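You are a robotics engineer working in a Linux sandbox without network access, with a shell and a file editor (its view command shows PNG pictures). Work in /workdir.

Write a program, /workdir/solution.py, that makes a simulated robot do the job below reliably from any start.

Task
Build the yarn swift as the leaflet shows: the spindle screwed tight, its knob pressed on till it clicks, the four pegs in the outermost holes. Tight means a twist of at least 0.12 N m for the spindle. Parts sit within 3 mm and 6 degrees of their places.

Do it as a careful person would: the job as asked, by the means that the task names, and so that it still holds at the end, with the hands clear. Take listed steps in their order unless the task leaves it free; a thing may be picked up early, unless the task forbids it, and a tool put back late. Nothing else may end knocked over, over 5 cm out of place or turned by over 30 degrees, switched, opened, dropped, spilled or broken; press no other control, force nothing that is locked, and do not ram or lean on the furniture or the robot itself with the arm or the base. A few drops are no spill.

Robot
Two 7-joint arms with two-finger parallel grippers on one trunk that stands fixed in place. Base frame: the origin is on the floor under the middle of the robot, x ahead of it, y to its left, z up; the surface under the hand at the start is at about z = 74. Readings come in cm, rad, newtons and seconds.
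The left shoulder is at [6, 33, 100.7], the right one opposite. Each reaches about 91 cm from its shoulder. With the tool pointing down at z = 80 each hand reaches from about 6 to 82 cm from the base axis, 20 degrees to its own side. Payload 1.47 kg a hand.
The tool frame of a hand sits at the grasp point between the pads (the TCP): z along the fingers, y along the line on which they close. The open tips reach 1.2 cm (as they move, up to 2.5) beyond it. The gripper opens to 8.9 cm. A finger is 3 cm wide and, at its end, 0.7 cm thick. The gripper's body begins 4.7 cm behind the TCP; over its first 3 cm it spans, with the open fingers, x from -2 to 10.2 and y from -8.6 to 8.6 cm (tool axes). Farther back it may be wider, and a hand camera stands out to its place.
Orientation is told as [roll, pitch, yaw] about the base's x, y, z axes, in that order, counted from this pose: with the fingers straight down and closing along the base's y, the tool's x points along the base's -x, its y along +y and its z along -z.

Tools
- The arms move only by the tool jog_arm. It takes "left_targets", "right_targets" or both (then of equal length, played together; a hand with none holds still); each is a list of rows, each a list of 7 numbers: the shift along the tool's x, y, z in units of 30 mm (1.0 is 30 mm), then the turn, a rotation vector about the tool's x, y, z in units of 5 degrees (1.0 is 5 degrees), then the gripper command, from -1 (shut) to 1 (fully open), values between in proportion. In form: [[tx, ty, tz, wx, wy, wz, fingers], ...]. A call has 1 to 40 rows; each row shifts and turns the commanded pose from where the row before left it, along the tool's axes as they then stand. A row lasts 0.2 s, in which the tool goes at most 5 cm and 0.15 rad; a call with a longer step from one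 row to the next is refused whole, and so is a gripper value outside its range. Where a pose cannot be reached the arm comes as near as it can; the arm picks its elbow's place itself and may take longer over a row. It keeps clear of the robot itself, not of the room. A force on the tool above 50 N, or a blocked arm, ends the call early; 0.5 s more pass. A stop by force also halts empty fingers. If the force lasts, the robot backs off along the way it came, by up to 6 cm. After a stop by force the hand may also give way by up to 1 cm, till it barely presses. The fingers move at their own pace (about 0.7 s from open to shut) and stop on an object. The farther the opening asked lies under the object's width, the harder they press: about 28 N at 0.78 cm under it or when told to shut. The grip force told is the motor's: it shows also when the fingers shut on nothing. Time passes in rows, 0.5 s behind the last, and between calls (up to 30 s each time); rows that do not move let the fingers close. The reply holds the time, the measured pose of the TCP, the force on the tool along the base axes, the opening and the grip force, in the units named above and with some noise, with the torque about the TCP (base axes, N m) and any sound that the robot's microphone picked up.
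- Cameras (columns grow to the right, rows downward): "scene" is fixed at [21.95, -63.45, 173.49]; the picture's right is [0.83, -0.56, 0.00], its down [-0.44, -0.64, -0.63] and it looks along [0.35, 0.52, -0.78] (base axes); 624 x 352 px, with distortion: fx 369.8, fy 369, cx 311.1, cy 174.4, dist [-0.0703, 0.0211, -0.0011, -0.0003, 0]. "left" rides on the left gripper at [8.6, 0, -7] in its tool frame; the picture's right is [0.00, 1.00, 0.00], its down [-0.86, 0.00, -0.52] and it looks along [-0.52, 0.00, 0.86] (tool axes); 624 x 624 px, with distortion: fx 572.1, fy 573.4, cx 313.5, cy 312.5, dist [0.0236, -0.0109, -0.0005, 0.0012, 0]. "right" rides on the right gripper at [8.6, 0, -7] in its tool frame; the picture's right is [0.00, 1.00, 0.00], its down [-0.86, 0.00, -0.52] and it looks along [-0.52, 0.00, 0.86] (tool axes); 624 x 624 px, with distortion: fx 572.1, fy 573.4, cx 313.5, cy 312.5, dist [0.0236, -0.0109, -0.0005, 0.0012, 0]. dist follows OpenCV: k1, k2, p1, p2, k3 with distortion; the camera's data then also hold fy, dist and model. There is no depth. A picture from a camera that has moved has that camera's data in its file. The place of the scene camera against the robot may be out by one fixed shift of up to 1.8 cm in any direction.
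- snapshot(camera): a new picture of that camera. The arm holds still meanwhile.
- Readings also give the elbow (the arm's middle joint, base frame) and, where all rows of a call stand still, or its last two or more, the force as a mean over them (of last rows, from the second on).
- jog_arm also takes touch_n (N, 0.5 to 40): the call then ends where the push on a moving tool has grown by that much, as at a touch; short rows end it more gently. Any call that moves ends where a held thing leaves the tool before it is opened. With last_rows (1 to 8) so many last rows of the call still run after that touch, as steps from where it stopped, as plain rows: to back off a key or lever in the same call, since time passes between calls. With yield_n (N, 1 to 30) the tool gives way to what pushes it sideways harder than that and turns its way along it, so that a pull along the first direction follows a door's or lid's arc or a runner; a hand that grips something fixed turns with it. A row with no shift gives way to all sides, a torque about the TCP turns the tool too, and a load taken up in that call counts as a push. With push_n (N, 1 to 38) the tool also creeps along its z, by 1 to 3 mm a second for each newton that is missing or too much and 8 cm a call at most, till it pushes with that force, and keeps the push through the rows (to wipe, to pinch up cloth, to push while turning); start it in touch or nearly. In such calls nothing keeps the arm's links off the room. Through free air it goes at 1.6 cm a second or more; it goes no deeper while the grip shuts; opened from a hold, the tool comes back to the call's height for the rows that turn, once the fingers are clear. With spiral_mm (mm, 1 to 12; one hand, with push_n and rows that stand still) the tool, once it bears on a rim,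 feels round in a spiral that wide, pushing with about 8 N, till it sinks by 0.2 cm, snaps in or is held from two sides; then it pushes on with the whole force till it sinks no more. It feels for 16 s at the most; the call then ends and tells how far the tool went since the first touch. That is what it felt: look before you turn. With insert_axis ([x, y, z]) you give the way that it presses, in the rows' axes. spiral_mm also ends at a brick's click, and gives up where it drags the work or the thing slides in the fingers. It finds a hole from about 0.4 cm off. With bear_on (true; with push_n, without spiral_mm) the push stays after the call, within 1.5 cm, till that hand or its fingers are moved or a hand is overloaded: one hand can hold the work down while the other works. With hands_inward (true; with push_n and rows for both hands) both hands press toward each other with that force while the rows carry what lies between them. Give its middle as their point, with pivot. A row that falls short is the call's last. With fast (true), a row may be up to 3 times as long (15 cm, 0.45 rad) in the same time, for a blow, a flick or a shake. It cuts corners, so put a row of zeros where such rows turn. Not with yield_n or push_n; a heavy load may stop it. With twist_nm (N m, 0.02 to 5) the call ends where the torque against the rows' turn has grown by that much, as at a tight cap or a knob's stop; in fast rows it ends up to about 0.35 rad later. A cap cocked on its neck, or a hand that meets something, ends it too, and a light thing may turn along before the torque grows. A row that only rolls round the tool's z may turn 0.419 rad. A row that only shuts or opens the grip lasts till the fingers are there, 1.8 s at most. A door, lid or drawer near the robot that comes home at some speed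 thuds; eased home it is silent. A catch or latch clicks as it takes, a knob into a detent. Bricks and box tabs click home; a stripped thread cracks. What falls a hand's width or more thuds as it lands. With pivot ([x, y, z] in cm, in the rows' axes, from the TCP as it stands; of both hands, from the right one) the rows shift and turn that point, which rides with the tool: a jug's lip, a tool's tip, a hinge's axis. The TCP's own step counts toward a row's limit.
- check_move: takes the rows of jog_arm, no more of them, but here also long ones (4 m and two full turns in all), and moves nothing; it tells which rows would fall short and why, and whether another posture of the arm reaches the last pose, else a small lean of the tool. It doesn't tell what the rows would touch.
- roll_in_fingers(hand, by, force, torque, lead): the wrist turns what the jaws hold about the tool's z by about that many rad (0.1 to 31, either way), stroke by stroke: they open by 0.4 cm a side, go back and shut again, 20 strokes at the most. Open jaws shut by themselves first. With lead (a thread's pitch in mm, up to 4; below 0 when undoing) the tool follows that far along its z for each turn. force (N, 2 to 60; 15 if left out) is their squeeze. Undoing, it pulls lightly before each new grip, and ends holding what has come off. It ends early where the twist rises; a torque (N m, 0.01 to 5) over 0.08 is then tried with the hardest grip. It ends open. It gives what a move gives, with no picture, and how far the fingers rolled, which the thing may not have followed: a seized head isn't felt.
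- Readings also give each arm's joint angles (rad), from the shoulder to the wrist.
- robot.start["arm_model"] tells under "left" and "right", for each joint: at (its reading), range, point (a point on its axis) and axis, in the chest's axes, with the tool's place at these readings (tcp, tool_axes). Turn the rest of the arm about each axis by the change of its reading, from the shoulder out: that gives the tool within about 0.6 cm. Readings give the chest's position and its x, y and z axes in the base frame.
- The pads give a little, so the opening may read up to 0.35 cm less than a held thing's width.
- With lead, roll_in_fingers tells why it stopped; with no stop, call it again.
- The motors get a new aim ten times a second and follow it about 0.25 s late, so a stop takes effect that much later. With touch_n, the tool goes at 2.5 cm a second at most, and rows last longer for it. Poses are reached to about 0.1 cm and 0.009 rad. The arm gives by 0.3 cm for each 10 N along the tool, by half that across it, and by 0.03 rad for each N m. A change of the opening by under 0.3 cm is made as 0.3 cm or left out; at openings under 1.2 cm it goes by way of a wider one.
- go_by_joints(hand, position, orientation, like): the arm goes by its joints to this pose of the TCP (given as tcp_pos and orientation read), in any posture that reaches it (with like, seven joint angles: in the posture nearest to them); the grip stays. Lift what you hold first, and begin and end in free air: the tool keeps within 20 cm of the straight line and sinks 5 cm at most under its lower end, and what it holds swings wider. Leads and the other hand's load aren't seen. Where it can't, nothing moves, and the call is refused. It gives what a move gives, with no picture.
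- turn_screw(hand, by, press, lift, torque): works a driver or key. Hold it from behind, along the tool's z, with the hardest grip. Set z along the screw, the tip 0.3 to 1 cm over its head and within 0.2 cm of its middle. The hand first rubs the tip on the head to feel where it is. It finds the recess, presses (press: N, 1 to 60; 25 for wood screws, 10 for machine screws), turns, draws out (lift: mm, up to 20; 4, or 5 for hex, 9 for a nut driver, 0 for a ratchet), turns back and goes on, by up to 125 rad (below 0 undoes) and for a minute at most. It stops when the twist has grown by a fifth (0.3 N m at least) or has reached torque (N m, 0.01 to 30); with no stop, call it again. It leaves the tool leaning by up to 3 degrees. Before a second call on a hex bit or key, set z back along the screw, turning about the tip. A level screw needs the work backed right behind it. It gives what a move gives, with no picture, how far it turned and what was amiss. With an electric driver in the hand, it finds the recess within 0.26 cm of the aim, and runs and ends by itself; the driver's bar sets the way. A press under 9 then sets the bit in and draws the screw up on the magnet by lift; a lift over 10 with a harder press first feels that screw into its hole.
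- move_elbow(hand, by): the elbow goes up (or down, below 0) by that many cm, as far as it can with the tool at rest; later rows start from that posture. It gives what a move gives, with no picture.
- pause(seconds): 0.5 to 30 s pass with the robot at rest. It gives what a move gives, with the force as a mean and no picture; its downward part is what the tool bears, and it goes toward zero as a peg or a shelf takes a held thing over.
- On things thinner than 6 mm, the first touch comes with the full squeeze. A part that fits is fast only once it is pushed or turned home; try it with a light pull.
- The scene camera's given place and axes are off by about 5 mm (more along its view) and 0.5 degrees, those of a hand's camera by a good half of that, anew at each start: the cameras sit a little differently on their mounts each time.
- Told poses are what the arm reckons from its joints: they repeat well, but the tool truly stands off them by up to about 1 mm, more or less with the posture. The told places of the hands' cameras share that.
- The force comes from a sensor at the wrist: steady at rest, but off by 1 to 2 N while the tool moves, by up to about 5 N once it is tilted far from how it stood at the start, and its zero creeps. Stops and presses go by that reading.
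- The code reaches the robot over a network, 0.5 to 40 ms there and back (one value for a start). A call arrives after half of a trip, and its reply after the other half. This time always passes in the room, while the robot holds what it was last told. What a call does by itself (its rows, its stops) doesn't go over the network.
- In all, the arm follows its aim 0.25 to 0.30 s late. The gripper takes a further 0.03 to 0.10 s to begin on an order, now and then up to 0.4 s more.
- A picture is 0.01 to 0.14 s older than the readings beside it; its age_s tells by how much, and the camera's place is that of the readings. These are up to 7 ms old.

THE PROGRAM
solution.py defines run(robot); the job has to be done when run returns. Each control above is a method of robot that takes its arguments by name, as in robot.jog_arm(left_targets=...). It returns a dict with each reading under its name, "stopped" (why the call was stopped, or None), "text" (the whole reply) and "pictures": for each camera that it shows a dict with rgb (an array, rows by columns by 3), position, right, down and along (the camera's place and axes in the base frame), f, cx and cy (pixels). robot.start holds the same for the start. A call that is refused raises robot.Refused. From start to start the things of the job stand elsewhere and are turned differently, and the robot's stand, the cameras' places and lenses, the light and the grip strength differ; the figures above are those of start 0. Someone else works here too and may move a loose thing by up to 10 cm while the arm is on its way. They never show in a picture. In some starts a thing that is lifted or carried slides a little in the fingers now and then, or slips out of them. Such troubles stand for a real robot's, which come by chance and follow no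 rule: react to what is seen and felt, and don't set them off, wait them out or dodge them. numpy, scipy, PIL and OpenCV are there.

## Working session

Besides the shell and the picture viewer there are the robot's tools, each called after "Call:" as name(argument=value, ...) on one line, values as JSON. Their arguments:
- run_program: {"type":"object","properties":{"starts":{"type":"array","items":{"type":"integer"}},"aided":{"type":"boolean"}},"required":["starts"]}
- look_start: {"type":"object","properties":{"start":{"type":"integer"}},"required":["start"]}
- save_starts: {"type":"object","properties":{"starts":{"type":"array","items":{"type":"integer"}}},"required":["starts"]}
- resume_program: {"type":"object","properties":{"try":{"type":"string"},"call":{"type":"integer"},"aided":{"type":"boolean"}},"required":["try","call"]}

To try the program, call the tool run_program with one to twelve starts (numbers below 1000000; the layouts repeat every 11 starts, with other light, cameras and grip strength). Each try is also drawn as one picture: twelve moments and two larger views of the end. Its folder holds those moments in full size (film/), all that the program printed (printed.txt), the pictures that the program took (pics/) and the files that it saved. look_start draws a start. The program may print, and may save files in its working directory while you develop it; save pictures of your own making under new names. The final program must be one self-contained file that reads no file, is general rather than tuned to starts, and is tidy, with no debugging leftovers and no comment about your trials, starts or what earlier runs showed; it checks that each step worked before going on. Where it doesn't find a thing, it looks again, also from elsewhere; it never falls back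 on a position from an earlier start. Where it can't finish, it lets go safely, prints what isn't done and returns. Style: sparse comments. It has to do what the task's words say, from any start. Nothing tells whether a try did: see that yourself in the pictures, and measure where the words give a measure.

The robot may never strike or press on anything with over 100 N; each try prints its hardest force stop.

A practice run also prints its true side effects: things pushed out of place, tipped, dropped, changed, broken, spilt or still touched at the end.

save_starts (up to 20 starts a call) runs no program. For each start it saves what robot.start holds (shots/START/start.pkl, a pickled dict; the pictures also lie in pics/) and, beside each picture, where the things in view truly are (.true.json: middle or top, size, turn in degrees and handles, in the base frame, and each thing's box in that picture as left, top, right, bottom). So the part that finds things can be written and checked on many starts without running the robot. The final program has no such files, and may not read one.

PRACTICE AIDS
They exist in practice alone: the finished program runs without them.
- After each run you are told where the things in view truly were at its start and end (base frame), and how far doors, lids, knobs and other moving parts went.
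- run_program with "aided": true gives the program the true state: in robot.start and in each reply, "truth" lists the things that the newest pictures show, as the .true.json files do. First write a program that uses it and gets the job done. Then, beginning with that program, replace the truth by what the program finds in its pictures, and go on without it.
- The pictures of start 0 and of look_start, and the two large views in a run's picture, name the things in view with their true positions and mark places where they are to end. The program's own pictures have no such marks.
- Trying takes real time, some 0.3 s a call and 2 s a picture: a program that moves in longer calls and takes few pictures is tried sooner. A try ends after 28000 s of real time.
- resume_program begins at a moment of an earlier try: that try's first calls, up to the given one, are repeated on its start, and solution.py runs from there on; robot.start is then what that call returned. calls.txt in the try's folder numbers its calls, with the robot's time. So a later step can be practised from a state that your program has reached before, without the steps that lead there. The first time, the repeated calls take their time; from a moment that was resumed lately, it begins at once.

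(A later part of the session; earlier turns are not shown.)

```bash
cd /workdir && cat src/d_arm* src/e_sight*
```

```text
# ---------------------------------------------------------------- arms

class Chain:
    """The kinematics of one arm, for many postures at once."""

    def __init__(self, model, chest):
        self.at = np.array(model["at"])
        self.low, self.high = np.array(model["range"]).T + [[0.12], [-0.12]]
        self.low[3] = 0.72
        self.points, self.axes = chest(model["point"]), unit(np.array(model["axis"])) @ chest.R.T
        self.tool = chest @ Pose(model["tcp"], turn(turn_of(np.array(model["tool_axes"]).T)))
        self.cross = np.array([np.cross(np.eye(3), axis) for axis in self.axes])
        self.shoulder = self.points[1]

    def forward(self, q):
        R, shift, points, axes = np.tile(np.eye(3), (len(q), 1, 1)), 0, [], []
        for change, point, axis, cross in zip((q - self.at).T[..., None, None], self.points, self.axes, self.cross):
            points.append(R @ point + shift)
            axes.append(R @ axis)
            R = R @ (np.eye(3) + np.sin(change) * cross + (1 - np.cos(change)) * (cross @ cross))
            shift = points[-1] - R @ point
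        return R @ self.tool.p + shift, R @ self.tool.R, np.stack(points, 1), np.stack(axes, 1)

    def rough(self, p, R):
        """The wrist's place from the shoulder and the last joint's angle, roughly, with the elbow up."""
        z = R[..., 2]
        back = p - 24.7 * z - self.shoulder
        outward = unit(back * [1, 1, 0]) + 0.2 * Z
        outward = unit(outward - z * np.sum(outward * z, -1, keepdims=True))
        return back - 7.6 * outward, np.arctan2(-np.sum(outward * R[..., 1], -1), np.sum(outward * R[..., 0], -1))

    def solve(self, p, R, seed=None):
        """Elbow-up joint angles for tool poses, and by how much they miss (cm)."""
        wrist, roll = self.rough(p, R)
        q = np.tile([0, 0.6, 0, 1.4, 0, 1.0, 0] if seed is None else seed, (len(p), 1))
        if seed is None:
            q[:, 0], q[:, 6] = np.arctan2(wrist[:, 1], wrist[:, 0]) * np.sign(self.axes[0, 2]), roll * self.roll_sign
        ease = np.array([1, 1, 0.3, 1, 1, 1, 1])
        for _ in range(24):
            q = np.clip(q, self.low, self.high)
            at, frame, points, axes = self.forward(q)
            error = np.hstack([(p - at) / 30, np.cross(frame, R, axis=1).sum(2) / 2])
            J = np.concatenate([np.cross(axes, at[:, None] - points) / 30, axes], 2) * ease[:, None]
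            step = ease * (J @ np.linalg.solve(J.transpose(0, 2, 1) @ J + 0.002 * np.eye(6), error[..., None]))[..., 0]
            q = q + step / np.maximum(1, np.abs(step).max(1, keepdims=True) / 0.4)
        return np.clip(q, self.low, self.high), 30 * norm(error) + 30 * (np.sum(frame * R, (1, 2)) < 2)

    @property
    def roll_sign(self):
        return np.sign(self.axes[6] @ self.tool.axis)

    def link_balls(self, q):
        """The centres of balls of LINK_RADIUS that cover the wrist and the forearm."""
        points = self.forward(q)[2]
        return np.stack([points[:, 5] + share * (points[:, 3] - points[:, 5]) for share in (0, 0.25, 0.5, 1)], 1)


class Arm:
    def __init__(self, cell, name):
        self.cell, self.name, self.side = cell, name, 1 if name == "left" else -1
        start = cell.reading
        chest = Pose(start["chest position"], turn(turn_of(np.array(start["chest axes"]).T)))
        self.chain = Chain(start["arm_model"][name], chest)
        self.opening, self.mount, self.tint = OPEN, CAMERA, np.ones(3)
        self.held = self.hold = None
        self.span, self.offset = 0.0, np.zeros(3)

    def read(self, key):
        return np.array(self.cell.reading[f"{self.name}_{key}"], float)

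    @property
    def pose(self):
        """The tool's pose, corrected by the offset that the last close pictures showed."""
        axes = Rotation.from_euler("xyz", self.read("orientation")).as_matrix() @ TOOL_DOWN
        return Pose(self.read("tcp_pos") + self.offset, axes)

    @property
    def width(self):
        return round(float(np.clip(self.read("width"), 0, OPEN)), 1)

    def call(self, control, **arguments):
        try:
            self.cell.reading = getattr(self.cell.robot, control)(**arguments)
        except self.cell.robot.Refused as refusal:
            raise Trouble(f"the robot refused {control}: {refusal}") from None
        if self.held:
            self.held.pose = self.pose @ self.hold
        return self.cell.reading["stopped"]

    def rows(self, path, still=0):
        grip = float(np.clip(2 * self.opening / OPEN - 1, -1, 1))
        steps = [a.inv() @ b for a, b in zip([self.pose] + path, path)] + [Pose()] * still
        return [[*map(float, step.p / 3), *map(float, turn_of(step.R) / (5 * DEG)), grip] for step in steps]

    def follow(self, path, still=0, **options):
        """Runs through the poses; returns why it stopped early, if it did."""
        rows = self.rows(path, still)
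        for i in range(0, len(rows), 40):
            stopped = self.call("jog_arm", **{f"{self.name}_targets": rows[i:i + 40]}, **options)
            if self.held and self.width < 0.55 * self.span:
                thing, self.held = self.held, None
                self.cell.lose(thing)
                raise Trouble(f"the {thing.kind} left the fingers")
            if stopped:
                return stopped
            aim = path[min(i + 39, len(path) - 1)] if path else self.pose
            if "push_n" not in options and self.pose.gap(aim) @ np.array([1, 10]) > 1.6:
                raise Trouble(f"the {self.name} arm fell short of its way")
        return None

    def run(self, path, still=0):
        stopped = self.follow(path, still)
        if stopped:
            raise Trouble(stopped)

    def feel(self, goal, force=4.0, step=0.4):
        """Goes straight to the goal; returns whether a touch ended the way."""
        return bool(self.follow(line(self.pose, goal, step, 0.04), touch_n=force))

    def settle(self, goal, within=0.04):
        for _ in range(4):
            if self.pose.gap(goal) @ np.array([1, 3]) < within + 0.015:
                break
            self.run(line(self.pose, goal, 1.5), still=2)

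    def fingers(self, opening):
        self.opening = opening
        return self.follow([], still=2)

    def balls(self, width=None):
        balls = hand_balls(self.width if width is None else width)
        if self.held:
            own = self.held.shape.balls
            balls = np.concatenate([balls, np.c_[self.hold(own[:, :3]), own[:, 3]]])
        return balls

    def room(self, path, things, width=None, cap=2.0):
        balls = self.balls(width)
        return clearance(placed(balls, *stack(path)), balls[:, 3], things, cap)

    def reaches(self, p, R, things=()):
        q, miss = self.chain.solve(p, R)
        return (miss < 0.1) & (clearance(self.chain.link_balls(q), LINK_RADIUS, things) > 0)

    def way(self, goal, things, width):
        """A free way to the goal: up as far as needed, across by the joints, and down."""
        start, chain = self.pose, self.chain
        wanted = np.minimum(self.room([start, goal], things, width) - 0.15, 1.5)
        direct = line(start, goal, 1.0)
        if start.gap(goal) @ np.array([1, 30]) < 20 and self.reaches(*stack(direct)).all():
            if self.room(direct, things, width).min() > wanted.min():
                return line(start, goal, 2.5)
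        now = self.read("joint angles")
        for height in np.arange(min(start.p[2], goal.p[2]) + 1, 116, 2.5):
            up, down = (pose.moved(Z * max(height - pose.p[2], 0)) for pose in (start, goal))
            a = chain.solve(*stack([up]), seed=now)[0][0]
            b = chain.solve(*stack([down]), seed=chain.solve(*stack([goal]))[0][0])[0][0]
            q = a + np.linspace(0, 1, int(np.abs(b - a).max() / 0.02) + 2)[:, None] * (b - a)
            across = [Pose(p, R) for p, R in zip(*chain.forward(q)[:2])]
            rise, fall = line(start, across[0]), line(across[-1], goal)
            if (self.room(across, things, width).min() > 1.5 and self.room(rise, things, width).min() > wanted[0]
                    and self.room(fall, things, width).min() > wanted[1]
                    and clearance(chain.link_balls(q), LINK_RADIUS, things).min() > 0):
                pace = 2.5 if self.held else 3.5
                return (line(start, across[0], 2.0) + thin(across, pace) + line(across[-1], goal, 2.0))
        raise Trouble(f"no free way for the {self.name} hand")

    def travel(self, goal, opening=None):
        """Goes to a pose in free air and comes to rest there."""
        self.cell.make_way_for(self)
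        self.glide(goal, opening)

    def glide(self, goal, opening=None):
        things = [thing for thing in self.cell.things if thing is not self.held]
        if opening is not None and not self.held:
            if self.room([self.pose], things, round(opening, 1))[0] > 0.5:
                self.opening = opening
        width = self.width if self.held else round(max(self.opening, self.width), 1)
        self.run(self.way(goal, things, width), still=3)
        if opening is not None and abs(opening - self.opening) > 0.05 and not self.held:
            self.fingers(opening)
        elbow = self.chain.forward(self.chain.solve(*stack([goal]))[0])[2][0, 3]
        if norm(self.read("elbow") - elbow) > 8 and self.read("elbow")[2] < elbow[2] - 1:
            self.call("move_elbow", hand=self.name, by=float(elbow[2] - self.read("elbow")[2]))
            self.run(line(self.pose, goal), still=3)

    def jump(self, goal):
        """Goes by the joints into the elbow-up posture at a pose high above the table."""
        self.call("go_by_joints", hand=self.name, position=goal.p.tolist(),
                  orientation=Rotation.from_matrix(goal.R @ TOOL_DOWN).as_euler("xyz").tolist(),
                  like=self.chain.solve(*stack([goal]))[0][0].tolist())

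    @property
    def rest(self):
        return Pose([50, 58 * self.side, 103], tool_axes(np.pi + 0.5 * self.side))

    def picture(self):
        return self.cell.robot.snapshot(camera=self.name)["pictures"][self.name], float(self.read("width"))

    def view(self, picture=None):
        return View(*(picture or self.picture()), self.mount, self.tint)


def tool_axes(yaw, lean=0.0):
    return turn(Z * yaw) @ turn(Y * lean) @ TOOL_DOWN


def thin(path, step):
    """As few of the poses as make rows of the given pace."""
    kept = [path[0]]
    for pose, following in zip(path[1:], path[2:]):
        distance, twist = kept[-1].gap(following)
        if distance > step or twist > 0.04 * step:
            kept.append(pose)
    return kept[1:] + path[-1:]


# ---------------------------------------------------------------- pictures

def sample(image, uv):
    flat = np.asarray(uv, np.float32).reshape(-1, 2)
    grid = np.concatenate([flat, np.zeros((1024 - len(flat) % 1024, 2), np.float32)]).reshape(-1, 1024, 2)
    values = cv2.remap(image, grid, None, cv2.INTER_LINEAR, borderMode=cv2.BORDER_REPLICATE)
    return values.reshape(-1, *image.shape[2:])[:len(flat)].reshape(*uv.shape[:-1], *image.shape[2:])


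def disc(radius):
    return cv2.getStructuringElement(cv2.MORPH_ELLIPSE, (2 * radius + 1,) * 2)


def likeness(colours, paint):
    """How well white-balanced colours go with paints (by index), from 0 to 1."""
    red, green, blue = np.moveaxis(np.log(colours + 6), -1, 0)
    traits = np.stack([red - green, blue - green, np.maximum(np.maximum(red, green), blue) - np.log(106)], -1)
    low, high = np.moveaxis(np.float32(list(COLOURS.values()))[paint], -2, 0)
    off = np.maximum(np.maximum(low - traits, traits - high), 0) / np.float32([0.06, 0.06, 0.15])
    return np.exp(-0.5 * np.sum(off ** 2, -1))


class View:
    """A hand camera's picture, freed of distortion and colour cast."""

    def __init__(self, picture, width, mount, tint):
        axes = np.array([picture[key] for key in ("right", "down", "along")]).T
        self.tool = Pose(picture["position"], turn(turn_of(axes))) @ CAMERA.inv()
        self.focal = np.array([picture["f"], picture.get("fy", picture["f"])])
        self.centre = np.array([picture["cx"], picture["cy"]])
        self.size, self.width = np.array(picture["rgb"].shape[1::-1]), width
        lens = np.r_[np.c_[np.diag(self.focal), self.centre], [Z]]
        maps = cv2.initUndistortRectifyMap(lens, np.array(picture.get("dist", np.zeros(5))), None, lens,
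                                           self.size.tolist(), cv2.CV_32FC1)
        image = cv2.remap(np.float32(picture["rgb"]), *maps, cv2.INTER_LINEAR, borderMode=cv2.BORDER_REPLICATE)
        self.image = cv2.GaussianBlur(image, (0, 0), 0.8) / np.float32(tint)
        self.pose, self.paints = self.tool @ mount, {}
        self.open = np.zeros(self.size[::-1], np.uint8)
        self.open[7:-7, 7:-7] = 1
        balls = hand_balls(round(self.width, 1))
        centres, radii = self.tool(balls[balls[:, 2] > -5, :3]), balls[balls[:, 2] > -5, 3]
        for uv, radius in zip(self.pixels(centres), radii * self.focal[0] / self.pose.local(centres)[:, 2]):
            cv2.circle(self.open, np.round(uv).astype(int), int(1.1 * radius), 0, -1)
        self.open = cv2.morphologyEx(self.open, cv2.MORPH_OPEN, disc(12))

    def pixels(self, points):
        local = self.pose.local(points)
        return local[..., :2] / np.maximum(local[..., 2:], 0.5) * self.focal + self.centre

    def rays(self, uv):
        return np.c_[(uv - self.centre) / self.focal, np.ones(len(uv))] @ self.pose.R.T

    def on_level(self, uv, height):
        rays = self.rays(uv)
        return self.pose.p + rays * ((height - self.pose.p[2]) / np.minimum(rays[:, 2], -0.05))[:, None]

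    def paint(self, index):
        if index not in self.paints:
            self.paints[index] = cv2.resize(np.uint8(255 * likeness(self.image[::2, ::2], index)), self.size.tolist())
        return self.paints[index]

    def cells(self, uv):
        """Index arrays (row, column) for pixel places."""
        return tuple(np.moveaxis(np.clip(uv + 0.5, 0, self.size - 1).astype(int), -1, 0)[::-1])

    def silhouettes(self, things):
        mask = np.zeros_like(self.open)
        for thing in things:
            uv = self.pixels(thing.pose(thing.shape.points))
            cv2.fillConvexPoly(mask, cv2.convexHull(np.round(uv).astype(np.int32)), 1)
        return mask

    def around(self, point, radius):
        """The same view with only the surroundings of a point left open."""
        view, window = copy.copy(self), np.zeros_like(self.open)
        centre = np.round(np.clip(self.pixels(point), -2000, 2000)).astype(int)
        view.open = self.open * cv2.circle(window, centre, int(radius * self.focal[0] / norm(point - self.pose.p)), 1, -1)
        return view

    def spread_edges(self):
        """For eight directions, how near a clear edge of that direction is (0 to 255)."""
        gx, gy = (cv2.Sobel(self.image, cv2.CV_32F, *order, scale=1 / 8) for order in ((1, 0), (0, 1)))
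        a, b = np.sum(gx * gx - gy * gy, -1), np.sum(2 * gx * gy, -1)
        strength, direction = np.clip((np.hypot(a, b) ** 0.5 - 4) / 6, 0, 1) * self.open, np.arctan2(b, a) / 2
        layers = [np.uint8(255 * strength * (np.abs(wrap(direction - i * np.pi / 8, np.pi)) < 0.33)) for i in range(8)]
        return np.array([cv2.blur(cv2.dilate(layer, disc(3)), (5, 5)) for layer in layers])

    def outline(self, thing, others=(), hand=True):
        """The thing's edge samples that show: index, silhouette flag, pixel place and outward normal."""
        shape, pose, eye = thing.shape, thing.pose, self.pose.p
        index, rim = shape.contour(pose.local(eye))
        points = pose(shape.points[index])
        uv = self.pixels(points)
        shown = self.open[self.cells(uv)] > 0 if hand else ((uv > 8) & (uv < self.size - 9)).all(1)
        shown &= (points[:, 2] > TABLE - 0.8) | (thing.kind != "board")
        shown[shown] = self.unhidden(points[shown], thing, others)
        index, rim, points, uv = index[shown], rim[shown], points[shown], uv[shown]
        normal = unit(self.pixels(points + 0.02 * shape.tangents[index] @ pose.R.T) - uv)[:, ::-1] * [1, -1]
        outward = self.pixels(points + 0.02 * (shape.one[index] + shape.other[index]) @ pose.R.T) - uv
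        return index, rim, uv, normal * np.where(np.sum(normal * outward, 1) < 0, -1, 1)[:, None]

    def faces(self, thing, others=()):
        """The index of the thing's skin samples that show."""
        points = thing.pose(thing.shape.skin)
        facing = np.sum(unit(self.pose.p - points) * (thing.shape.skin_normals @ thing.pose.R.T), 1) > 0.45
        index = np.flatnonzero(facing & (self.open[self.cells(self.pixels(points))] > 0))
        return index[self.unhidden(points[index], thing, others)]

    def unhidden(self, points, thing, others):
        shown, eye = np.ones(len(points), bool), self.pose.p
        for other in [] if others is None else [thing] + [other for other in others if other is not thing]:
            a, b = other.middle - eye, thing.middle - eye
            if shown.any() and angle(a, b) < 1.3 * (other.shape.radius / norm(a) + thing.shape.radius / norm(b)):
                shown[shown] = ~other.shape.hides(other.pose.local(points[shown]), other.pose.local(eye),
                                                  -0.04 if other is thing else 0.0)
        return shown

    def nearest_edges(self, uv, normal, reach, paint=None):
        """Along each normal, the offset of the likeliest edge within reach, and how clear that edge is."""
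        steps = np.arange(-reach - 3, reach + 4)
        places = uv[:, None] + normal[:, None] * steps[:, None]
        colours = sum(sample(self.image, places + side * normal[:, None, ::-1] * [1, -1]) for side in (-1.5, 0, 1.5)) / 3
        slope = norm(colours[:, 2:] - colours[:, :-2])[:, 1:-1] / 2
        before, here, after, offsets = slope[:, :-2], slope[:, 1:-1], slope[:, 2:], steps[3:-3]
        clear = np.where((here >= before) & (here > after), np.maximum(here - 2.5, 0) / (here + 5), 0)
        if paint is not None:
            own = likeness(colours, paint[:, None])
            clear = clear * np.where(paint[:, None] < 0, 1, (0.2 + 0.8 * own[:, :-6]) * (1 - 0.4 * own[:, 6:]))
        best = np.arange(len(uv)), np.argmax(clear * np.exp(-(offsets / reach) ** 2), 1)
        bend = np.minimum(before[best] - 2 * here[best] + after[best], -1e-6)
        return offsets[best[1]] + np.clip(0.5 * (before[best] - after[best]) / bend, -0.5, 0.5), clear[best]


def align(pairs, slack, frame, reaches, others=(), hand=True):
    """Moves the things of (thing, view) pairs as one body onto the pictures' edges.

    slack: how far the body may be off along and about the axes of frame. Returns the motion.
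    """
    things, moved = list({id(thing): thing for thing, _ in pairs}.values()), Pose()
    for reach in reaches:
        matches = []
        for thing, view in pairs:
            index, rim, uv, normal = view.outline(thing, others, hand)
            if len(index) > 2:
                offset, clear = view.nearest_edges(uv, normal, reach, np.where(rim, thing.shape.paint[index], -1))
                matches.append((thing, view, index, uv + normal * offset[:, None], normal, clear * (0.4 + 0.6 * rim)))
        for _ in range(3):
            off = frame.inv() @ moved @ frame
            stiffness = np.diag(np.array(slack, float) ** -2)
            pull = -stiffness @ np.r_[off.p, turn_of(off.R)]
            for thing, view, index, goal, normal, weight in matches:
                points = thing.pose(thing.shape.points[index])
                miss, local = np.sum(normal * (goal - view.pixels(points)), 1), view.pose.local(points)
                slope = np.c_[normal, -np.sum(normal * local[:, :2], 1) / local[:, 2]] * view.focal[0] / local[:, 2:]
                slope = slope @ view.pose.R.T @ frame.R
                J = np.c_[slope, np.cross(frame.local(points) - off.p, slope)]
                weight = weight / (1 + (3 * miss / reach) ** 2) ** 2 / reach ** 2
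                stiffness, pull = stiffness + J.T @ (J * weight[:, None]), pull + J.T @ (weight * miss)
            step = np.linalg.solve(stiffness, pull)
            change = frame @ Pose(off.p + step[:3], turn(step[3:]) @ off.R) @ frame.inv() @ moved.inv()
            moved = change @ moved
            for thing in things:
                thing.pose = change @ thing.pose
    return moved


def fit(things, views, slack, reaches=(10, 6, 4, 3), others=(), frame=None):
    frame = frame or Pose(things[0].middle)
    return align(list(itertools.product(things, views)), slack, frame, reaches, others)


class FingerEdges:
    """The straight edges of both fingertips that the hand's camera sees, at one opening."""

    def __init__(self, width):
        y, z = width / 2 - 0.0015 * (width - 4), finger_reach(width)
        ends = np.array([[(-1.452, 0, -0.7), (-1.452, 0, -1.9)], [(-1.1, 0, -0.22), (1.0, 0, -0.22)],
                         [(1.521, 0.35, -0.256), (1.521, 0.585, -0.256)], [(1.601, 0.685, -0.6), (1.601, 0.685, -1.5)]])
        ends = np.concatenate([(ends + [0, y, z]) * [1, side, 1] for side in (-1, 1)])
        self.points = np.concatenate([np.linspace(*pair, 12) for pair in ends])
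        self.tangents = self.one = self.other = np.repeat(unit(ends[:, 1] - ends[:, 0]), 12, 0)
        self.paint, self.middle, self.radius = np.full(len(self.points), -1), np.zeros(3), 0.0

    def contour(self, eye):
        return np.arange(len(self.points)), np.ones(len(self.points), bool)


def camera_mount(views):
    """Where the camera sits on the hand, from pictures of the fingers at several openings."""
    pairs = [(Thing(None, CAMERA.inv(), shape=FingerEdges(view.width)), view) for view in views]
    shifts = np.array(list(itertools.product(np.arange(-0.7, 0.71, 0.05), repeat=2))) @ np.eye(3)[:2]
    shifts = np.concatenate([shifts + depth * Z for depth in np.arange(-1.2, 1.21, 0.15)])
    hits = 0
    for fingers, view in pairs:
        view.pose, view.open = Pose(), np.ones_like(view.open)
        index, _, _, normal = view.outline(fingers, hand=False)
        uv = view.pixels(fingers.pose(fingers.shape.points[index]) + shifts[:, None])
        hits = hits + view.spread_edges[(directions(normal), *view.cells(uv))].sum(1)
    for fingers, _ in pairs:
        fingers.pose = fingers.pose.moved(shifts[np.argmax(hits)])
    align(pairs, [1, 1, 1, 0.02, 0.02, 0.02], Pose(), (8, 5, 3, 3, 2), hand=False)
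    return pairs[0][0].pose.inv()


def directions(normal):
    return np.round(np.arctan2(normal[:, 1], normal[:, 0]) / (np.pi / 8)).astype(int) % 8
```

```bash
cd /workdir && cat src/f_find* src/g_plan*
```

```text
# ---------------------------------------------------------------- finding things

FREE = [1.5, 1.5, 1.5, 0.4, 0.4, 0.4]
LEVEL = [1.5, 1.5, 0.01, 0.001, 0.001, 0.2]
RESTING = [1.0, 1.0, 0.04, 0.008, 0.008, 0.2]
RESTS = {"peg": (0, 92), "spindle": (0, 103), "crank pin": (0, 97), "crank grip": (0, 90), "knob": (0, 55, 80, 105, 130, 155, 180),
         "washer": (0, 30, 90), "hub disc": (0, 30, 90)}


def spaced(count, most):
    return np.linspace(0, count - 1, min(count, most)).astype(int)


def evidence(thing, shifts, view, others=()):
    """For the thing moved by each shift: edge hits, edge samples, paint hits and paint samples in the view."""
    sums, shape = np.zeros((4, len(shifts))), thing.shape
    index, rim, _, normal = view.outline(thing, others, hand=False)
    some = spaced(len(index), 70)
    cells = view.cells(view.pixels(thing.pose(shape.points[index[some]]) + shifts[:, None]))
    weight = view.open[cells] * (0.4 + 0.6 * rim[some]) * len(index) / max(len(some), 1)
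    sums[:2] = np.sum(weight * view.spread_edges[(directions(normal[some]), *cells)], 1) / 255, weight.sum(1)
    index = view.faces(thing, others)
    for paint in np.unique(shape.skin_paint[index]):
        own = index[shape.skin_paint[index] == paint]
        cells = view.cells(view.pixels(thing.pose(shape.skin[own[spaced(len(own), 20)]]) + shifts[:, None]))
        sums[2:] += np.mean(view.open[cells] * view.paint(paint)[cells], 1) / 255 * len(own), \
            np.mean(view.open[cells], 1) * len(own)
    return sums


def merit(sums):
    return sums[0] / (sums[1] + 12) * (0.1 + 0.9 * sums[2] / (sums[3] + 2))


def best_shift(thing, shifts, views, others=()):
    scores = merit(sum(evidence(thing, shifts, view, others) for view in views))
    return scores.max(), thing.pose.moved(shifts[np.argmax(scores)])


def agreement(thing, views, others=()):
    """How well the pictures bear the thing out where it is held to be (0 to 1)."""
    sums = np.zeros(4)
    for view in views:
        index, rim, uv, normal = view.outline(thing, others)
        if len(index) > 2:
            offset, clear = view.nearest_edges(uv, normal, 4)
            weight, pixel = 0.25 + 0.75 * rim, view.focal[0] / norm(thing.middle - view.pose.p)
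            sums[:2] += weight @ (np.minimum(clear / 0.35, 1) / (1 + (offset / (1 + 0.03 * pixel)) ** 4)), weight.sum()
        index = view.faces(thing, others)
        colours = sample(view.image, view.pixels(thing.pose(thing.shape.skin[index])))
        sums[2:] += likeness(colours, thing.shape.skin_paint[index]).sum(), len(index)
    return merit(sums)


def rest_turns(kind):
    shape = SHAPES[kind]
    for tilt in np.array(RESTS.get(kind, [0])) * DEG:
        span = (2 * np.pi * np.sin(tilt) if shape.round else np.pi / 1.5) * shape.radius
        count = int(span / 0.7) + 1
        for yaw in np.arange(count) * (2 * np.pi if shape.round else np.pi) / count:
            yield turn(Z * yaw) @ turn(Y * tilt)


def ground(points, board):
    """The height of the board or of the table under points."""
    return np.where((np.abs(board.pose.local(points)[..., :2]) < board.shape.high[:2]).all(-1), BOARD_TOP, TABLE)


def seeds(view, paint, known, spacing):
    """A grid of pixels close to unexplained patches of a paint."""
    pixel = view.focal[0] / norm(view.on_level(view.centre[None], BOARD_TOP)[0] - view.pose.p)
    taken = view.silhouettes([thing for thing in known if paint in thing.shape.skin_paint and thing.kind != "leaflet"])
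    free = 1 - cv2.dilate(taken, disc(4))
    patches = cv2.morphologyEx(np.uint8(view.paint(paint) > 110) * view.open * free, cv2.MORPH_OPEN, disc(2))
    if PAINTS[paint] in ("wood", "dark", "white"):
        borders = [cv2.morphologyEx(view.silhouettes([thing]), cv2.MORPH_GRADIENT, disc(13)) if thing.kind == "board"
                   else cv2.dilate(view.silhouettes([thing]), disc(9)) for thing in known if not thing.loose]
        patches = patches * (view.spread_edges.max(0) > 200) * (sum(borders) == 0)
    close = (cv2.distanceTransform(np.uint8(patches == 0), cv2.DIST_L2, 3) < 1.2 * pixel) & (free > 0)
    step = int(pixel * spacing)
    uv = np.argwhere(close[::step, ::step])[:, ::-1] * step
    return uv[on_table(view.on_level(uv, TABLE), 1.5)]


def on_table(points, margin=0.0):
    return (np.abs(points[..., :2] - TABLE_MIDDLE) < TABLE_HALF - margin).all(-1)


def guesses(kind, view, known):
    """Poses (score, pose) that one picture suggests for a thing that is not among the known ones."""
    shape, board = SHAPES[kind], next(thing for thing in known if thing.kind == "board")
    paint = PAINTS.index("pink") if kind == "peg" else np.bincount(shape.skin_paint).argmax()
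    anchor = shape.skin[shape.skin_paint == paint].mean(0) * Z
    uv = seeds(view, paint, known, 0.3 if shape.round else 0.6)
    tiles, found = uv // (156 if shape.round else 312) @ [1, 100], []
    for R in rest_turns(kind) if len(uv) else []:
        height = (R @ anchor)[2] - (shape.points @ R[2]).min()
        places = view.on_level(uv, ground(view.on_level(uv, BOARD_TOP + height), board) + height)
        for tile in np.unique(tiles):
            some = places[tiles == tile]
            found.append(best_shift(Thing(kind, Pose(some.mean(0) - R @ anchor, R)), some - some.mean(0), [view], None))
    return found


def laid(thing, supports):
    """The pose in which the thing comes to rest on the supports if it sinks and tips from where it is."""
    pose, shape = thing.pose, thing.shape
    samples = np.concatenate([shape.points[spaced(len(shape.points), 900)], shape.skin])
    supports = [other for other in supports if other is not thing and
                other.shape.distance(other.pose.local(thing.middle)) < shape.radius + 1]
    for tip in (0.0,) if thing.kind == "knob" else (0.15, 0.15, 0.08, 0.03):
        points, centre = pose(samples), pose(shape.balls[:, :3].mean(0))
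        points = points[points[:, 2] < points[:, 2].min() + 3.2]
        floor = np.full(len(points), TABLE)
        for other in supports:
            probe = points + 0.7 * Z
            for _ in range(8):
                gap = other.shape.distance(other.pose.local(probe))
                probe = probe - gap[:, None] * Z
            floor = np.where((np.abs(gap) < 0.03) & (probe[:, 2] < points[:, 2] + 0.7), np.maximum(floor, probe[:, 2]), floor)
        rise, a, b = linprog([1, 0, 0], -np.c_[np.ones(len(points)), (points - centre)[:, :2]], points[:, 2] - floor,
                             bounds=[(None, None), (-tip, tip), (-tip, tip)]).x
        pose = pose.turned(turn([b, -a, 0]), centre).moved(rise * Z)
    return pose


def knob_facing(knob, views, known):
    """The knob's outline hardly tells how it is turned: this weighs its flat side and its dark bore as well."""
    spokes = np.array([heading(a) for a in np.arange(8) * np.pi / 4])

    def worth(trial):
        contrasts = [0.0]
        for view in views:
            uv = view.pixels(trial.pose([0.3 * spokes, 0.75 * spokes]))
            if angle(view.pose.p - trial.pose.p, -trial.pose.axis) < 70 * DEG and view.open[view.cells(uv)].all():
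                bore, rim = np.log(sample(view.image, uv)[..., 1] + 6)
                contrasts.append(np.clip(np.sort(rim)[2] - np.sort(bore)[-3] - 0.1, -0.2, 0.3))
        return agreement(trial, views, known) + np.mean(contrasts) + 0.08 * (trial.pose.axis[2] > 0.99)

    centre = knob.pose(KNOB_CENTRE)
    upright, *tipped = [knob.at(Pose(centre - R @ KNOB_CENTRE, R)) for R in rest_turns("knob")]
    best = [upright] + sorted(tipped, key=worth)[-3:]
    for trial in best:
        trial.pose = laid(trial.at(trial.pose.moved(0.4 * Z)), known)
        slack = RESTING if trial is upright else RESTING[:3] + FREE[3:]
        fit([trial], views, slack, (8, 5, 3), known, Pose(trial.pose(KNOB_CENTRE)))
    return max(best, key=worth).pose


def crank_side(arm, views):
    """The white arm's pose with the red ring on the proper side."""
    ring = np.array([[CRANK_HOLE, 0, 1.8] + 0.9 * heading(a) for a in range(6)])
    red = [sum(likeness(sample(view.image, view.pixels(arm.pose(ring * [side, 1, 1]))), PAINTS.index("red")).sum()
               for view in views) for side in (1, -1)]
    return arm.pose @ level([0, 0, 0], np.pi * (red[1] > red[0] + 1))


def settled(thing, views, known):
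    """Fits a roughly placed thing to the pictures, resting on what is under it; returns how well they agree."""
    known = [other for other in known if other is not thing]
    fit([thing], views, FREE, (12, 8, 5, 3), known)
    trials = [(agreement(thing, views, known), 0.0, thing.pose)]
    if trials[0][0] < 0.2:
        return trials[0][0]
    if thing.kind == "knob":
        thing.pose = knob_facing(thing, views, known)
        return agreement(thing, views, known)
    rests = []
    for supports in (known, [other for other in known if other.kind == "board"]):
        pose = laid(thing, supports)
        if not any(norm(pose.p - rest.p) < 0.1 and angle(pose.axis, rest.axis) < 0.02 for rest in rests):
            rests.append(pose)
            trial = thing.at(pose)
            fit([trial], views, RESTING, (8, 5, 3), known)
            trials.append((agreement(trial, views, known), 0.15, trial.pose))
    quality, _, thing.pose = max(trials, key=lambda trial: trial[0] + trial[1] - 0.2 * len(overlap(thing.at(trial[2]), known)))
    if thing.kind == "white arm":
        thing.pose = crank_side(thing, views)
    return quality


def find(kind, views, known, count, least, refuted=()):
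    """Up to count things of a kind that the pictures show, with at least that agreement, besides the known ones."""
    leads = [(score, Thing(kind, pose), view) for view in views for score, pose in guesses(kind, view, known)]
    leads.sort(key=lambda lead: -lead[0])
    tried, found = [], []
    for score, thing, view in leads:
        sure = [other for quality, other in found if quality > SURE]
        if score < 0.15 + 0.3 * (len(sure) >= count) or len(tried) >= 7 + 3 * count:
            break
        if any(alike(thing, other) for other in tried) or count > 1 and overlap(thing, sure):
            continue
        tried.append(thing.at(thing.pose))
        seeing = [other for other in views if len(other.outline(thing, None)[0]) > 8]
        ray = unit(thing.middle - view.pose.p)
        thing.pose = best_shift(thing, np.arange(-3.2, 1.1, 0.4)[:, None] * ray, seeing, known)[1]
        quality = settled(thing, seeing, known)
        if thing.pose(thing.shape.points)[:, 2].min() > TABLE - 0.6 and not overlap(thing, known, 0.45):
            found.append((quality, thing))
    chosen = []
    for quality, thing in sorted(found, key=lambda pair: -pair[0]):
        doubt = any(other.kind == kind and alike(thing, other) for other in refuted)
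        if quality > (SURE if doubt else least) and len(chosen) < count and not overlap(thing, chosen):
            chosen.append(thing)
    return chosen


def alike(a, b):
    """Whether two guesses are much the same."""
    column = 2 if a.shape.round else 0
    sense = a.pose.R[:, column] @ b.pose.R[:, column]
    same_way = a.kind == "knob" or (sense if a.shape.round else abs(sense)) > 0.93
    return same_way and norm(a.middle - b.middle) < 0.4 * a.shape.radius + 0.3


def overlap(thing, others, depth=0.3):
    """Those of the others into which the thing reaches."""
    points = thing.pose(np.concatenate([thing.shape.skin, thing.shape.balls[:, :3]]))
    return [other for other in others if other is not thing and other.shape.distance(other.pose.local(points)).min() < -depth]


def find_board(views):
    """The board with its racks, and the leaflet behind it."""
    grey = np.concatenate([view.on_level(np.argwhere((view.paint(PAINTS.index("grey")) * view.open)[::8, ::8] > 200)[:, ::-1] * 8,
                                         BOARD_TOP) for view in views])
    plan = np.zeros((2 * np.array(TABLE_HALF[::-1])).astype(int), np.uint8)
    cells = np.round(grey[:, :2] - TABLE_MIDDLE + TABLE_HALF).astype(int)
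    plan[tuple(cells[((cells >= 0) & (cells < plan.shape[::-1])).all(1)].T[::-1])] = 1
    plan = cv2.morphologyEx(cv2.morphologyEx(plan, cv2.MORPH_CLOSE, disc(1)), cv2.MORPH_OPEN, disc(2))
    cover = cv2.blur(np.float32(plan), (34, 82), borderType=cv2.BORDER_CONSTANT)
    if cover.max() < 0.4:
        raise Trouble("the work board is not in sight")
    rough = np.r_[np.array(cv2.minMaxLoc(cover)[3]) + TABLE_MIDDLE - TABLE_HALF, TABLE]
    grid = np.array([(x, y, 0) for x in np.arange(-4, 4.1, 0.4) for y in np.arange(-5, 5.1, 0.4)])
    trials = [best_shift(Thing("board", level(rough, yaw * DEG)), grid, views) for yaw in range(-6, 7)]
    board = Thing("board", max(trials, key=lambda trial: trial[0])[1], loose=False)
    things = [board] + [Thing(kind, board.pose @ level([x, y, 0.9], yaw * DEG), loose=False) for kind, x, y, yaw in FIXTURES]
    fit(things, views, LEVEL, (12, 8, 5, 4), things)
    grid = np.array([(x, y, 0) for x in np.arange(-2, 5, 0.5) for y in np.arange(-14, 14.1, 0.5)])
    leaflet = Thing("leaflet", board.pose @ Pose([18, 0, 0]), loose=False)
    leaflet.pose = best_shift(leaflet, grid, views)[1]
    fit([leaflet], views, LEVEL, (10, 5))
    return things + [leaflet]


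def register(views, things):
    """Evens out the small errors of the views' poses, so that all of them agree on the given things."""
    for view in views:
        copies = [thing.at(thing.pose) for thing in things]
        frame = Pose(view.on_level(view.centre[None], BOARD_TOP)[0])
        view.pose = fit(copies, [view], [0.2, 0.2, 0.05, 0.003, 0.003, 0.004], (8, 5, 3), copies, frame).inv() @ view.pose


def white_balance(views):
    """The camera's tint, taking the commonest dull colour in the pictures for the grey board."""
    colours = []
    for view in views:
        uv = np.argwhere(view.open[::6, ::6])[:, ::-1] * 6
        places = view.on_level(uv, BOARD_TOP)
        colours.append(sample(view.image, uv[on_table(places)]))
    colours = np.concatenate(colours) + 1
    chroma = np.log(colours[:, ::2] / colours[:, 1:2])
    middle = np.array([-0.03, 0.06])
    for width in (0.25, 0.15, 0.08, 0.05):
        near = norm(chroma - middle) < width
        middle = np.median(chroma[near], 0)
    return np.median(colours[near], 0) / 100


# ---------------------------------------------------------------- grips and routes

HOVER, SPARE, HOP, FAIR = 4.5, 0.9, 2.5, 5.0
# Where on the pads a part is held: offset across the fingers, distance from their tips, and cost.
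PADS = [(0, 1.3, 0), (0, 0.7, 0.3), (0.8, 0.6, 0.8), (-0.8, 0.6, 0.8), (1.0, 0.45, 1.5), (-1.0, 0.45, 1.5)]
RING_PADS = [(0, 0.3, 0), (0.9, 0.15, 0.8), (-0.9, 0.15, 0.8), (1.1, 0.05, 1.4), (-1.1, 0.05, 1.4)]
BAR_PADS = [(0, 0.72, 0), (0, 0.45, 0.4), (0, 0.15, 1.0)]
SLIGHT, STEEP, ACROSS = (0, 10, 20, 30), (0, 15, 30, 45), (30, 40, 50, 60, 75, 90, 110, 130)
# For each part: (x, z) of the contact, width there, the tool's angles to the part's axis, pads, and cost.
HOLDS = {
    "cross foot": [((x, 0.9), 3.6, SLIGHT, BAR_PADS, 0.5 * (abs(x) - 3.8)) for x in (-7, -3.8, 3.8, 7)],
    "blue arm": [((x, 0.9), 3.0, SLIGHT, BAR_PADS, 0.7 * (abs(x) - 3.5)) for x in (-7, -3.5, 3.5, 7)],
    "washer": [((0, 0.42), 4.1, SLIGHT + (45, 60), RING_PADS, 0)],
    "hub disc": [((0, 0.42), 3.4, SLIGHT + (45, 60), RING_PADS, 0)],
    "spindle": [((0, 5.6), 1.4, (0, 15) + ACROSS, PADS, 0), ((0, 2.65), 3.0, ACROSS, PADS, 0.6)],
    "knob": [((0, 0.9), 2.7, range(0, 180, 15), PADS[1:4], -0.3)],
    "peg": [((0, 8.6), 2.0, STEEP, PADS[:2], 0), ((0, 4.7), 1.3, ACROSS, PADS, 0), ((0, 6.0), 1.3, ACROSS, PADS[:2], 0.2)],
    "crank pin": [((0, 4.6), 0.8, (0, 15) + ACROSS, PADS, 0)],
    "crank grip": [((0, 2.0), 2.1, STEEP + (60, 75, 90), PADS, 0)],
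}
HOLDS["white arm"] = HOLDS["blue arm"]


class Grips:
    """Ways to hold a part: the tool's poses in the part's frame, with their widths and costs."""

    def __init__(self, poses, widths, costs):
        self.poses, self.widths, self.costs = poses, np.array(widths), np.array(costs, float)


@functools.lru_cache(None)
def grips_of(kind):
    found = []
    for (x, z), width, angles, pads, cost in HOLDS[kind]:
        balls = hand_balls(round(width + SPARE, 1))
        tilts = sorted({side * a * DEG for a in angles for side in (-1, 1)})
        for tilt, (offset, depth, pad_cost) in itertools.product(tilts, pads):
            for R in [tool_axes(0, tilt)] + [tool_axes(np.pi, tilt)] * (not SHAPES[kind].round):
                tool = Pose([x, 0, z] - R @ [offset, 0, finger_reach(width) - depth], R)
                centres = np.concatenate([tool.back(distance)(balls[:, :3]) for distance in (0, 1, 2, 3)])
                if (SHAPES[kind].distance(centres) - np.tile(balls[:, 3], 4)).min() > 0.25:
                    found.append((tool, width, cost + pad_cost))
    return Grips(*zip(*found))


def equivalents(kind, pose):
    """The poses in which a part fills the same room; those of a round part begin with its y level."""
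    if not SHAPES[kind].round:
        return [pose] if kind == "white arm" else [pose, pose @ level([0, 0, 0], np.pi)]
    across = np.cross(Z, pose.axis) if norm(pose.axis[:2]) > 0.12 else np.cross(pose.axis, X)
    first = Pose(pose.p, np.c_[np.cross(unit(across), pose.axis), unit(across), pose.axis])
    ends = [first]
    if kind in ("washer", "hub disc", "crank grip"):
        ends.append(first.turned(turn(np.pi * unit(across)), first(SHAPES[kind].middle)))
    return [end @ level([0, 0, 0], spin) for end in ends for spin in np.arange(24) * np.pi / 12]


def strain(arm, p, R):
    """How hard tool poses are for the arm, by its reach and its last joint."""
    wrist, roll = arm.chain.rough(p, R)
    far, roll = norm(wrist), np.abs(roll)
    cost = (np.maximum(far - 58, 0) / 5) ** 2 + (np.maximum(36 - far, 0) / 6) ** 2 + 0.06 * roll ** 2
    return np.where((far < 63.5) & (roll < 2.5), cost + (np.maximum(roll - 2, 0) / 0.5) ** 2, np.inf)


def crowding(p, R, width, entry, things):
    """A cost for how close the hand comes to things on its ways in and out; infinite where it would touch."""
    shut, wide = hand_balls(round(width, 1)), hand_balls(round(width + SPARE, 1))
    steps = [(shut, 0, 0), (wide, 0, 0), (wide, 0, 0.45), (shut, 0, 0.45)]
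    steps += [(wide, back, 0.2) for back in (1.5, 3, HOVER)] + [(shut, 0, up) for up in np.arange(1.5, entry + 3, 1.5)]
    cost, live = np.zeros(len(p)), np.arange(len(p))
    for balls, back, up in steps:
        if len(live):
            centres = placed(balls, p[live] - back * R[live, :, 2] + up * Z, R[live])
            gap = clearance(centres, balls[:, 3] + 0.4 * (balls[:, 3] > 1), things, 0.6)
            tight = np.where(gap < 0.14, np.inf, 12 * (0.6 - gap) ** 2) if up else np.where(gap < 0.04, np.inf, 0)
            cost[live] = np.maximum(cost[live], tight)
            live = live[np.isfinite(cost[live])]
    return cost


class Stances:
    """For each arm and grip, the best tool pose that holds a part at a pose, and its cost."""

    def __init__(self, arms, thing, grips, pose, entry, things, favour=None):
        things = [other for other in things if other is not thing]
        (frame_p, frame_R), (grip_p, grip_R) = stack(equivalents(thing.kind, pose)), stack(grips.poses)
        p, R = placed(grip_p, frame_p, frame_R).reshape(-1, 3), (frame_R[:, None] @ grip_R).reshape(-1, 3, 3)
        lean, slant = np.arccos(np.clip(-R[:, 2, 2], -1, 1)), np.abs(R[:, 2, 1])
        posture = np.where((lean < 75 * DEG) & (slant < 0.55), (lean / 0.9) ** 2 + 5 * slant ** 2, np.inf)
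        costs = np.array([posture + np.maximum(strain(arm, p, R), strain(arm, p - HOVER * R[..., 2], R)) for arm in arms])
        widths = np.tile(grips.widths, len(frame_p))
        for width in np.unique(widths):
            live = np.flatnonzero(np.isfinite(costs.min(0)) & (widths == width))
            costs[:, live] += crowding(p[live], R[live], width, entry, things)
        for arm, cost in zip(arms, costs):
            if favour:
                cost += favour(arm, p, R)
            table = cost.reshape(len(frame_p), -1)
            table[np.argsort(np.argsort(table, 0), 0) > 2] = np.inf
            live = np.flatnonzero(np.isfinite(cost))
            if len(live):
                cost[live[~arm.reaches(p[live], R[live], things)]] = np.inf
        costs = costs.reshape(len(arms), len(frame_p), -1)
        self.costs, self.best = costs.min(1), costs.argmin(1) * len(grip_p) + np.arange(len(grip_p))
        self.p, self.R = p, R

    def tool(self, arm, grip):
        return Pose(self.p[self.best[arm, grip]], self.R[self.best[arm, grip]])


class Station:
    """A place for a part on a support; entry is how far the part goes into it or onto it."""

    def __init__(self, support, local, entry=0.0, cost=0.0):
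        self.support, self.local, self.entry, self.cost = support, local, entry, cost

    @property
    def pose(self):
        return self.support.pose @ self.local

    @property
    def mouth(self):
        return self.pose.p + self.entry * Z


def footprint_gap(thing, other):
    """The distance between two things as seen from above."""
    hulls = [cv2.convexHull(np.float32(t.pose(t.shape.points)[:, :2])) for t in (thing, other)]
    return min(-cv2.pointPolygonTest(hull, point.tolist(), True) for hull, points in (hulls, hulls[::-1])
               for point in np.linspace(points[:, 0], np.roll(points[:, 0], 1, 0), 12).reshape(-1, 2))


def waypoints(thing, things):
    """Stations, clear of the swift, where a part may wait or be gripped anew."""
    kind, shape, board = thing.kind, thing.shape, things[0]
    others = [other for other in things[1:] if other is not thing]
    holes = [(other, Pose([x, 0, top])) for other in others if not other.shape.round
             for x, radius, _, top in other.shape.bores if radius == 0.54 and ("rack" in other.kind or abs(x) == 9.5)]
    holes = [(rack, mouth) for rack, mouth in holes if not overlap(Thing("knob", rack.pose @ mouth.moved(0.3 * Z)), others, 0)]
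    headings = [turn(Z * yaw) for yaw in np.arange(8) * np.pi / 4]
    stations, rests = [], [(turn(Z * np.pi / 2), 8, 0.0)]
    if kind in ("peg", "crank pin", "spindle"):
        depth = 2.0 if kind == "spindle" else 1.5
        stations = [Station(rack, mouth.moved(-depth * Z), depth) for rack, mouth in holes if "rack" in rack.kind]
        rests = [(R @ turn(Y * RESTS[kind][1] * DEG), 2, 1.0) for R in headings]
    elif kind == "knob":
        holes.sort(key=lambda hole: (hole[0].pose @ hole[1]).p[0])
        cradles = [R @ turn(Y * tilt * DEG) for R in headings for tilt in (80, 105)]
        stations = [Station(rack, mouth @ Pose(1.29 * Z - R @ KNOB_CENTRE, R)) for rack, mouth in holes[:3] for R in cradles]
    if kind in ("knob", "washer", "hub disc"):
        rests += [(R @ turn(Y * 25 * DEG), 1, 0.5) for R in headings]
    for R, count, cost in rests:
        offset = R @ shape.middle * [1, 1, 0] + (shape.points @ R[2]).min() * Z
        spots = [Station(board, Pose([x, y, 0] - offset, R), cost=cost) for y in (0, -8, 8, -16, 16, -26, 26)
                 for x in (-22.5, -27)]
        free = (spot for spot in spots if all(footprint_gap(thing.at(spot.pose), other) > 3 for other in others))
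        stations += itertools.islice(free, count)
    return stations


class Route:
    """The cheapest way of a part to one of its goals, by way of other stations if need be."""

    def __init__(self, arms, thing, goals, things):
        self.arms, self.thing, self.goals, self.things, self.grips = arms, thing, goals, things, grips_of(thing.kind)
        self.stations, self.tables, self.widened = [], [], False
        self.add(goals)

    def add(self, stations):
        self.stations += stations
        self.tables += [Stances(self.arms, self.thing, self.grips, station.pose, station.entry, self.things).costs
                        for station in stations]
        hops = np.array([self.hops(table, station.pose).min((1, 2)) for station, table in zip(self.stations, self.tables)])
        self.onward = np.where(np.arange(len(hops)) < len(self.goals), 0.0, np.inf)
        for _ in range(3):
            self.onward = np.minimum(self.onward, HOP + (hops + self.onward).min(1))

    def hops(self, table, pose):
        """The cost of carrying the part from the pose to each station, for each arm and grip."""
        costs = table + self.grips.costs + self.tables + np.array([station.cost for station in self.stations])[:, None, None]
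        if self.thing.kind == "knob" and pose.axis[2] < 0.89:
            costs[[station.entry > 0 for station in self.stations]] = np.inf
        return costs

    def first_move(self, favour=None):
        """The arm, the tool's pose, the grip's index and the station for the next move, or None."""
        thing = self.thing
        here = Stances(self.arms, thing, self.grips, thing.pose, thing.entry, self.things, favour)
        totals = self.hops(here.costs, thing.pose) + self.onward[:, None, None]
        if totals.min() > FAIR and np.isfinite(here.costs.min()) and not self.widened:
            self.widened = True
            self.add(waypoints(thing, self.things))
            totals = self.hops(here.costs, thing.pose) + self.onward[:, None, None]
        station, arm, grip = np.unravel_index(np.argmin(totals), totals.shape)
        self.cost = totals.min()
        return (self.arms[arm], here.tool(arm, grip), grip, self.stations[station]) if np.isfinite(self.cost) else None
```

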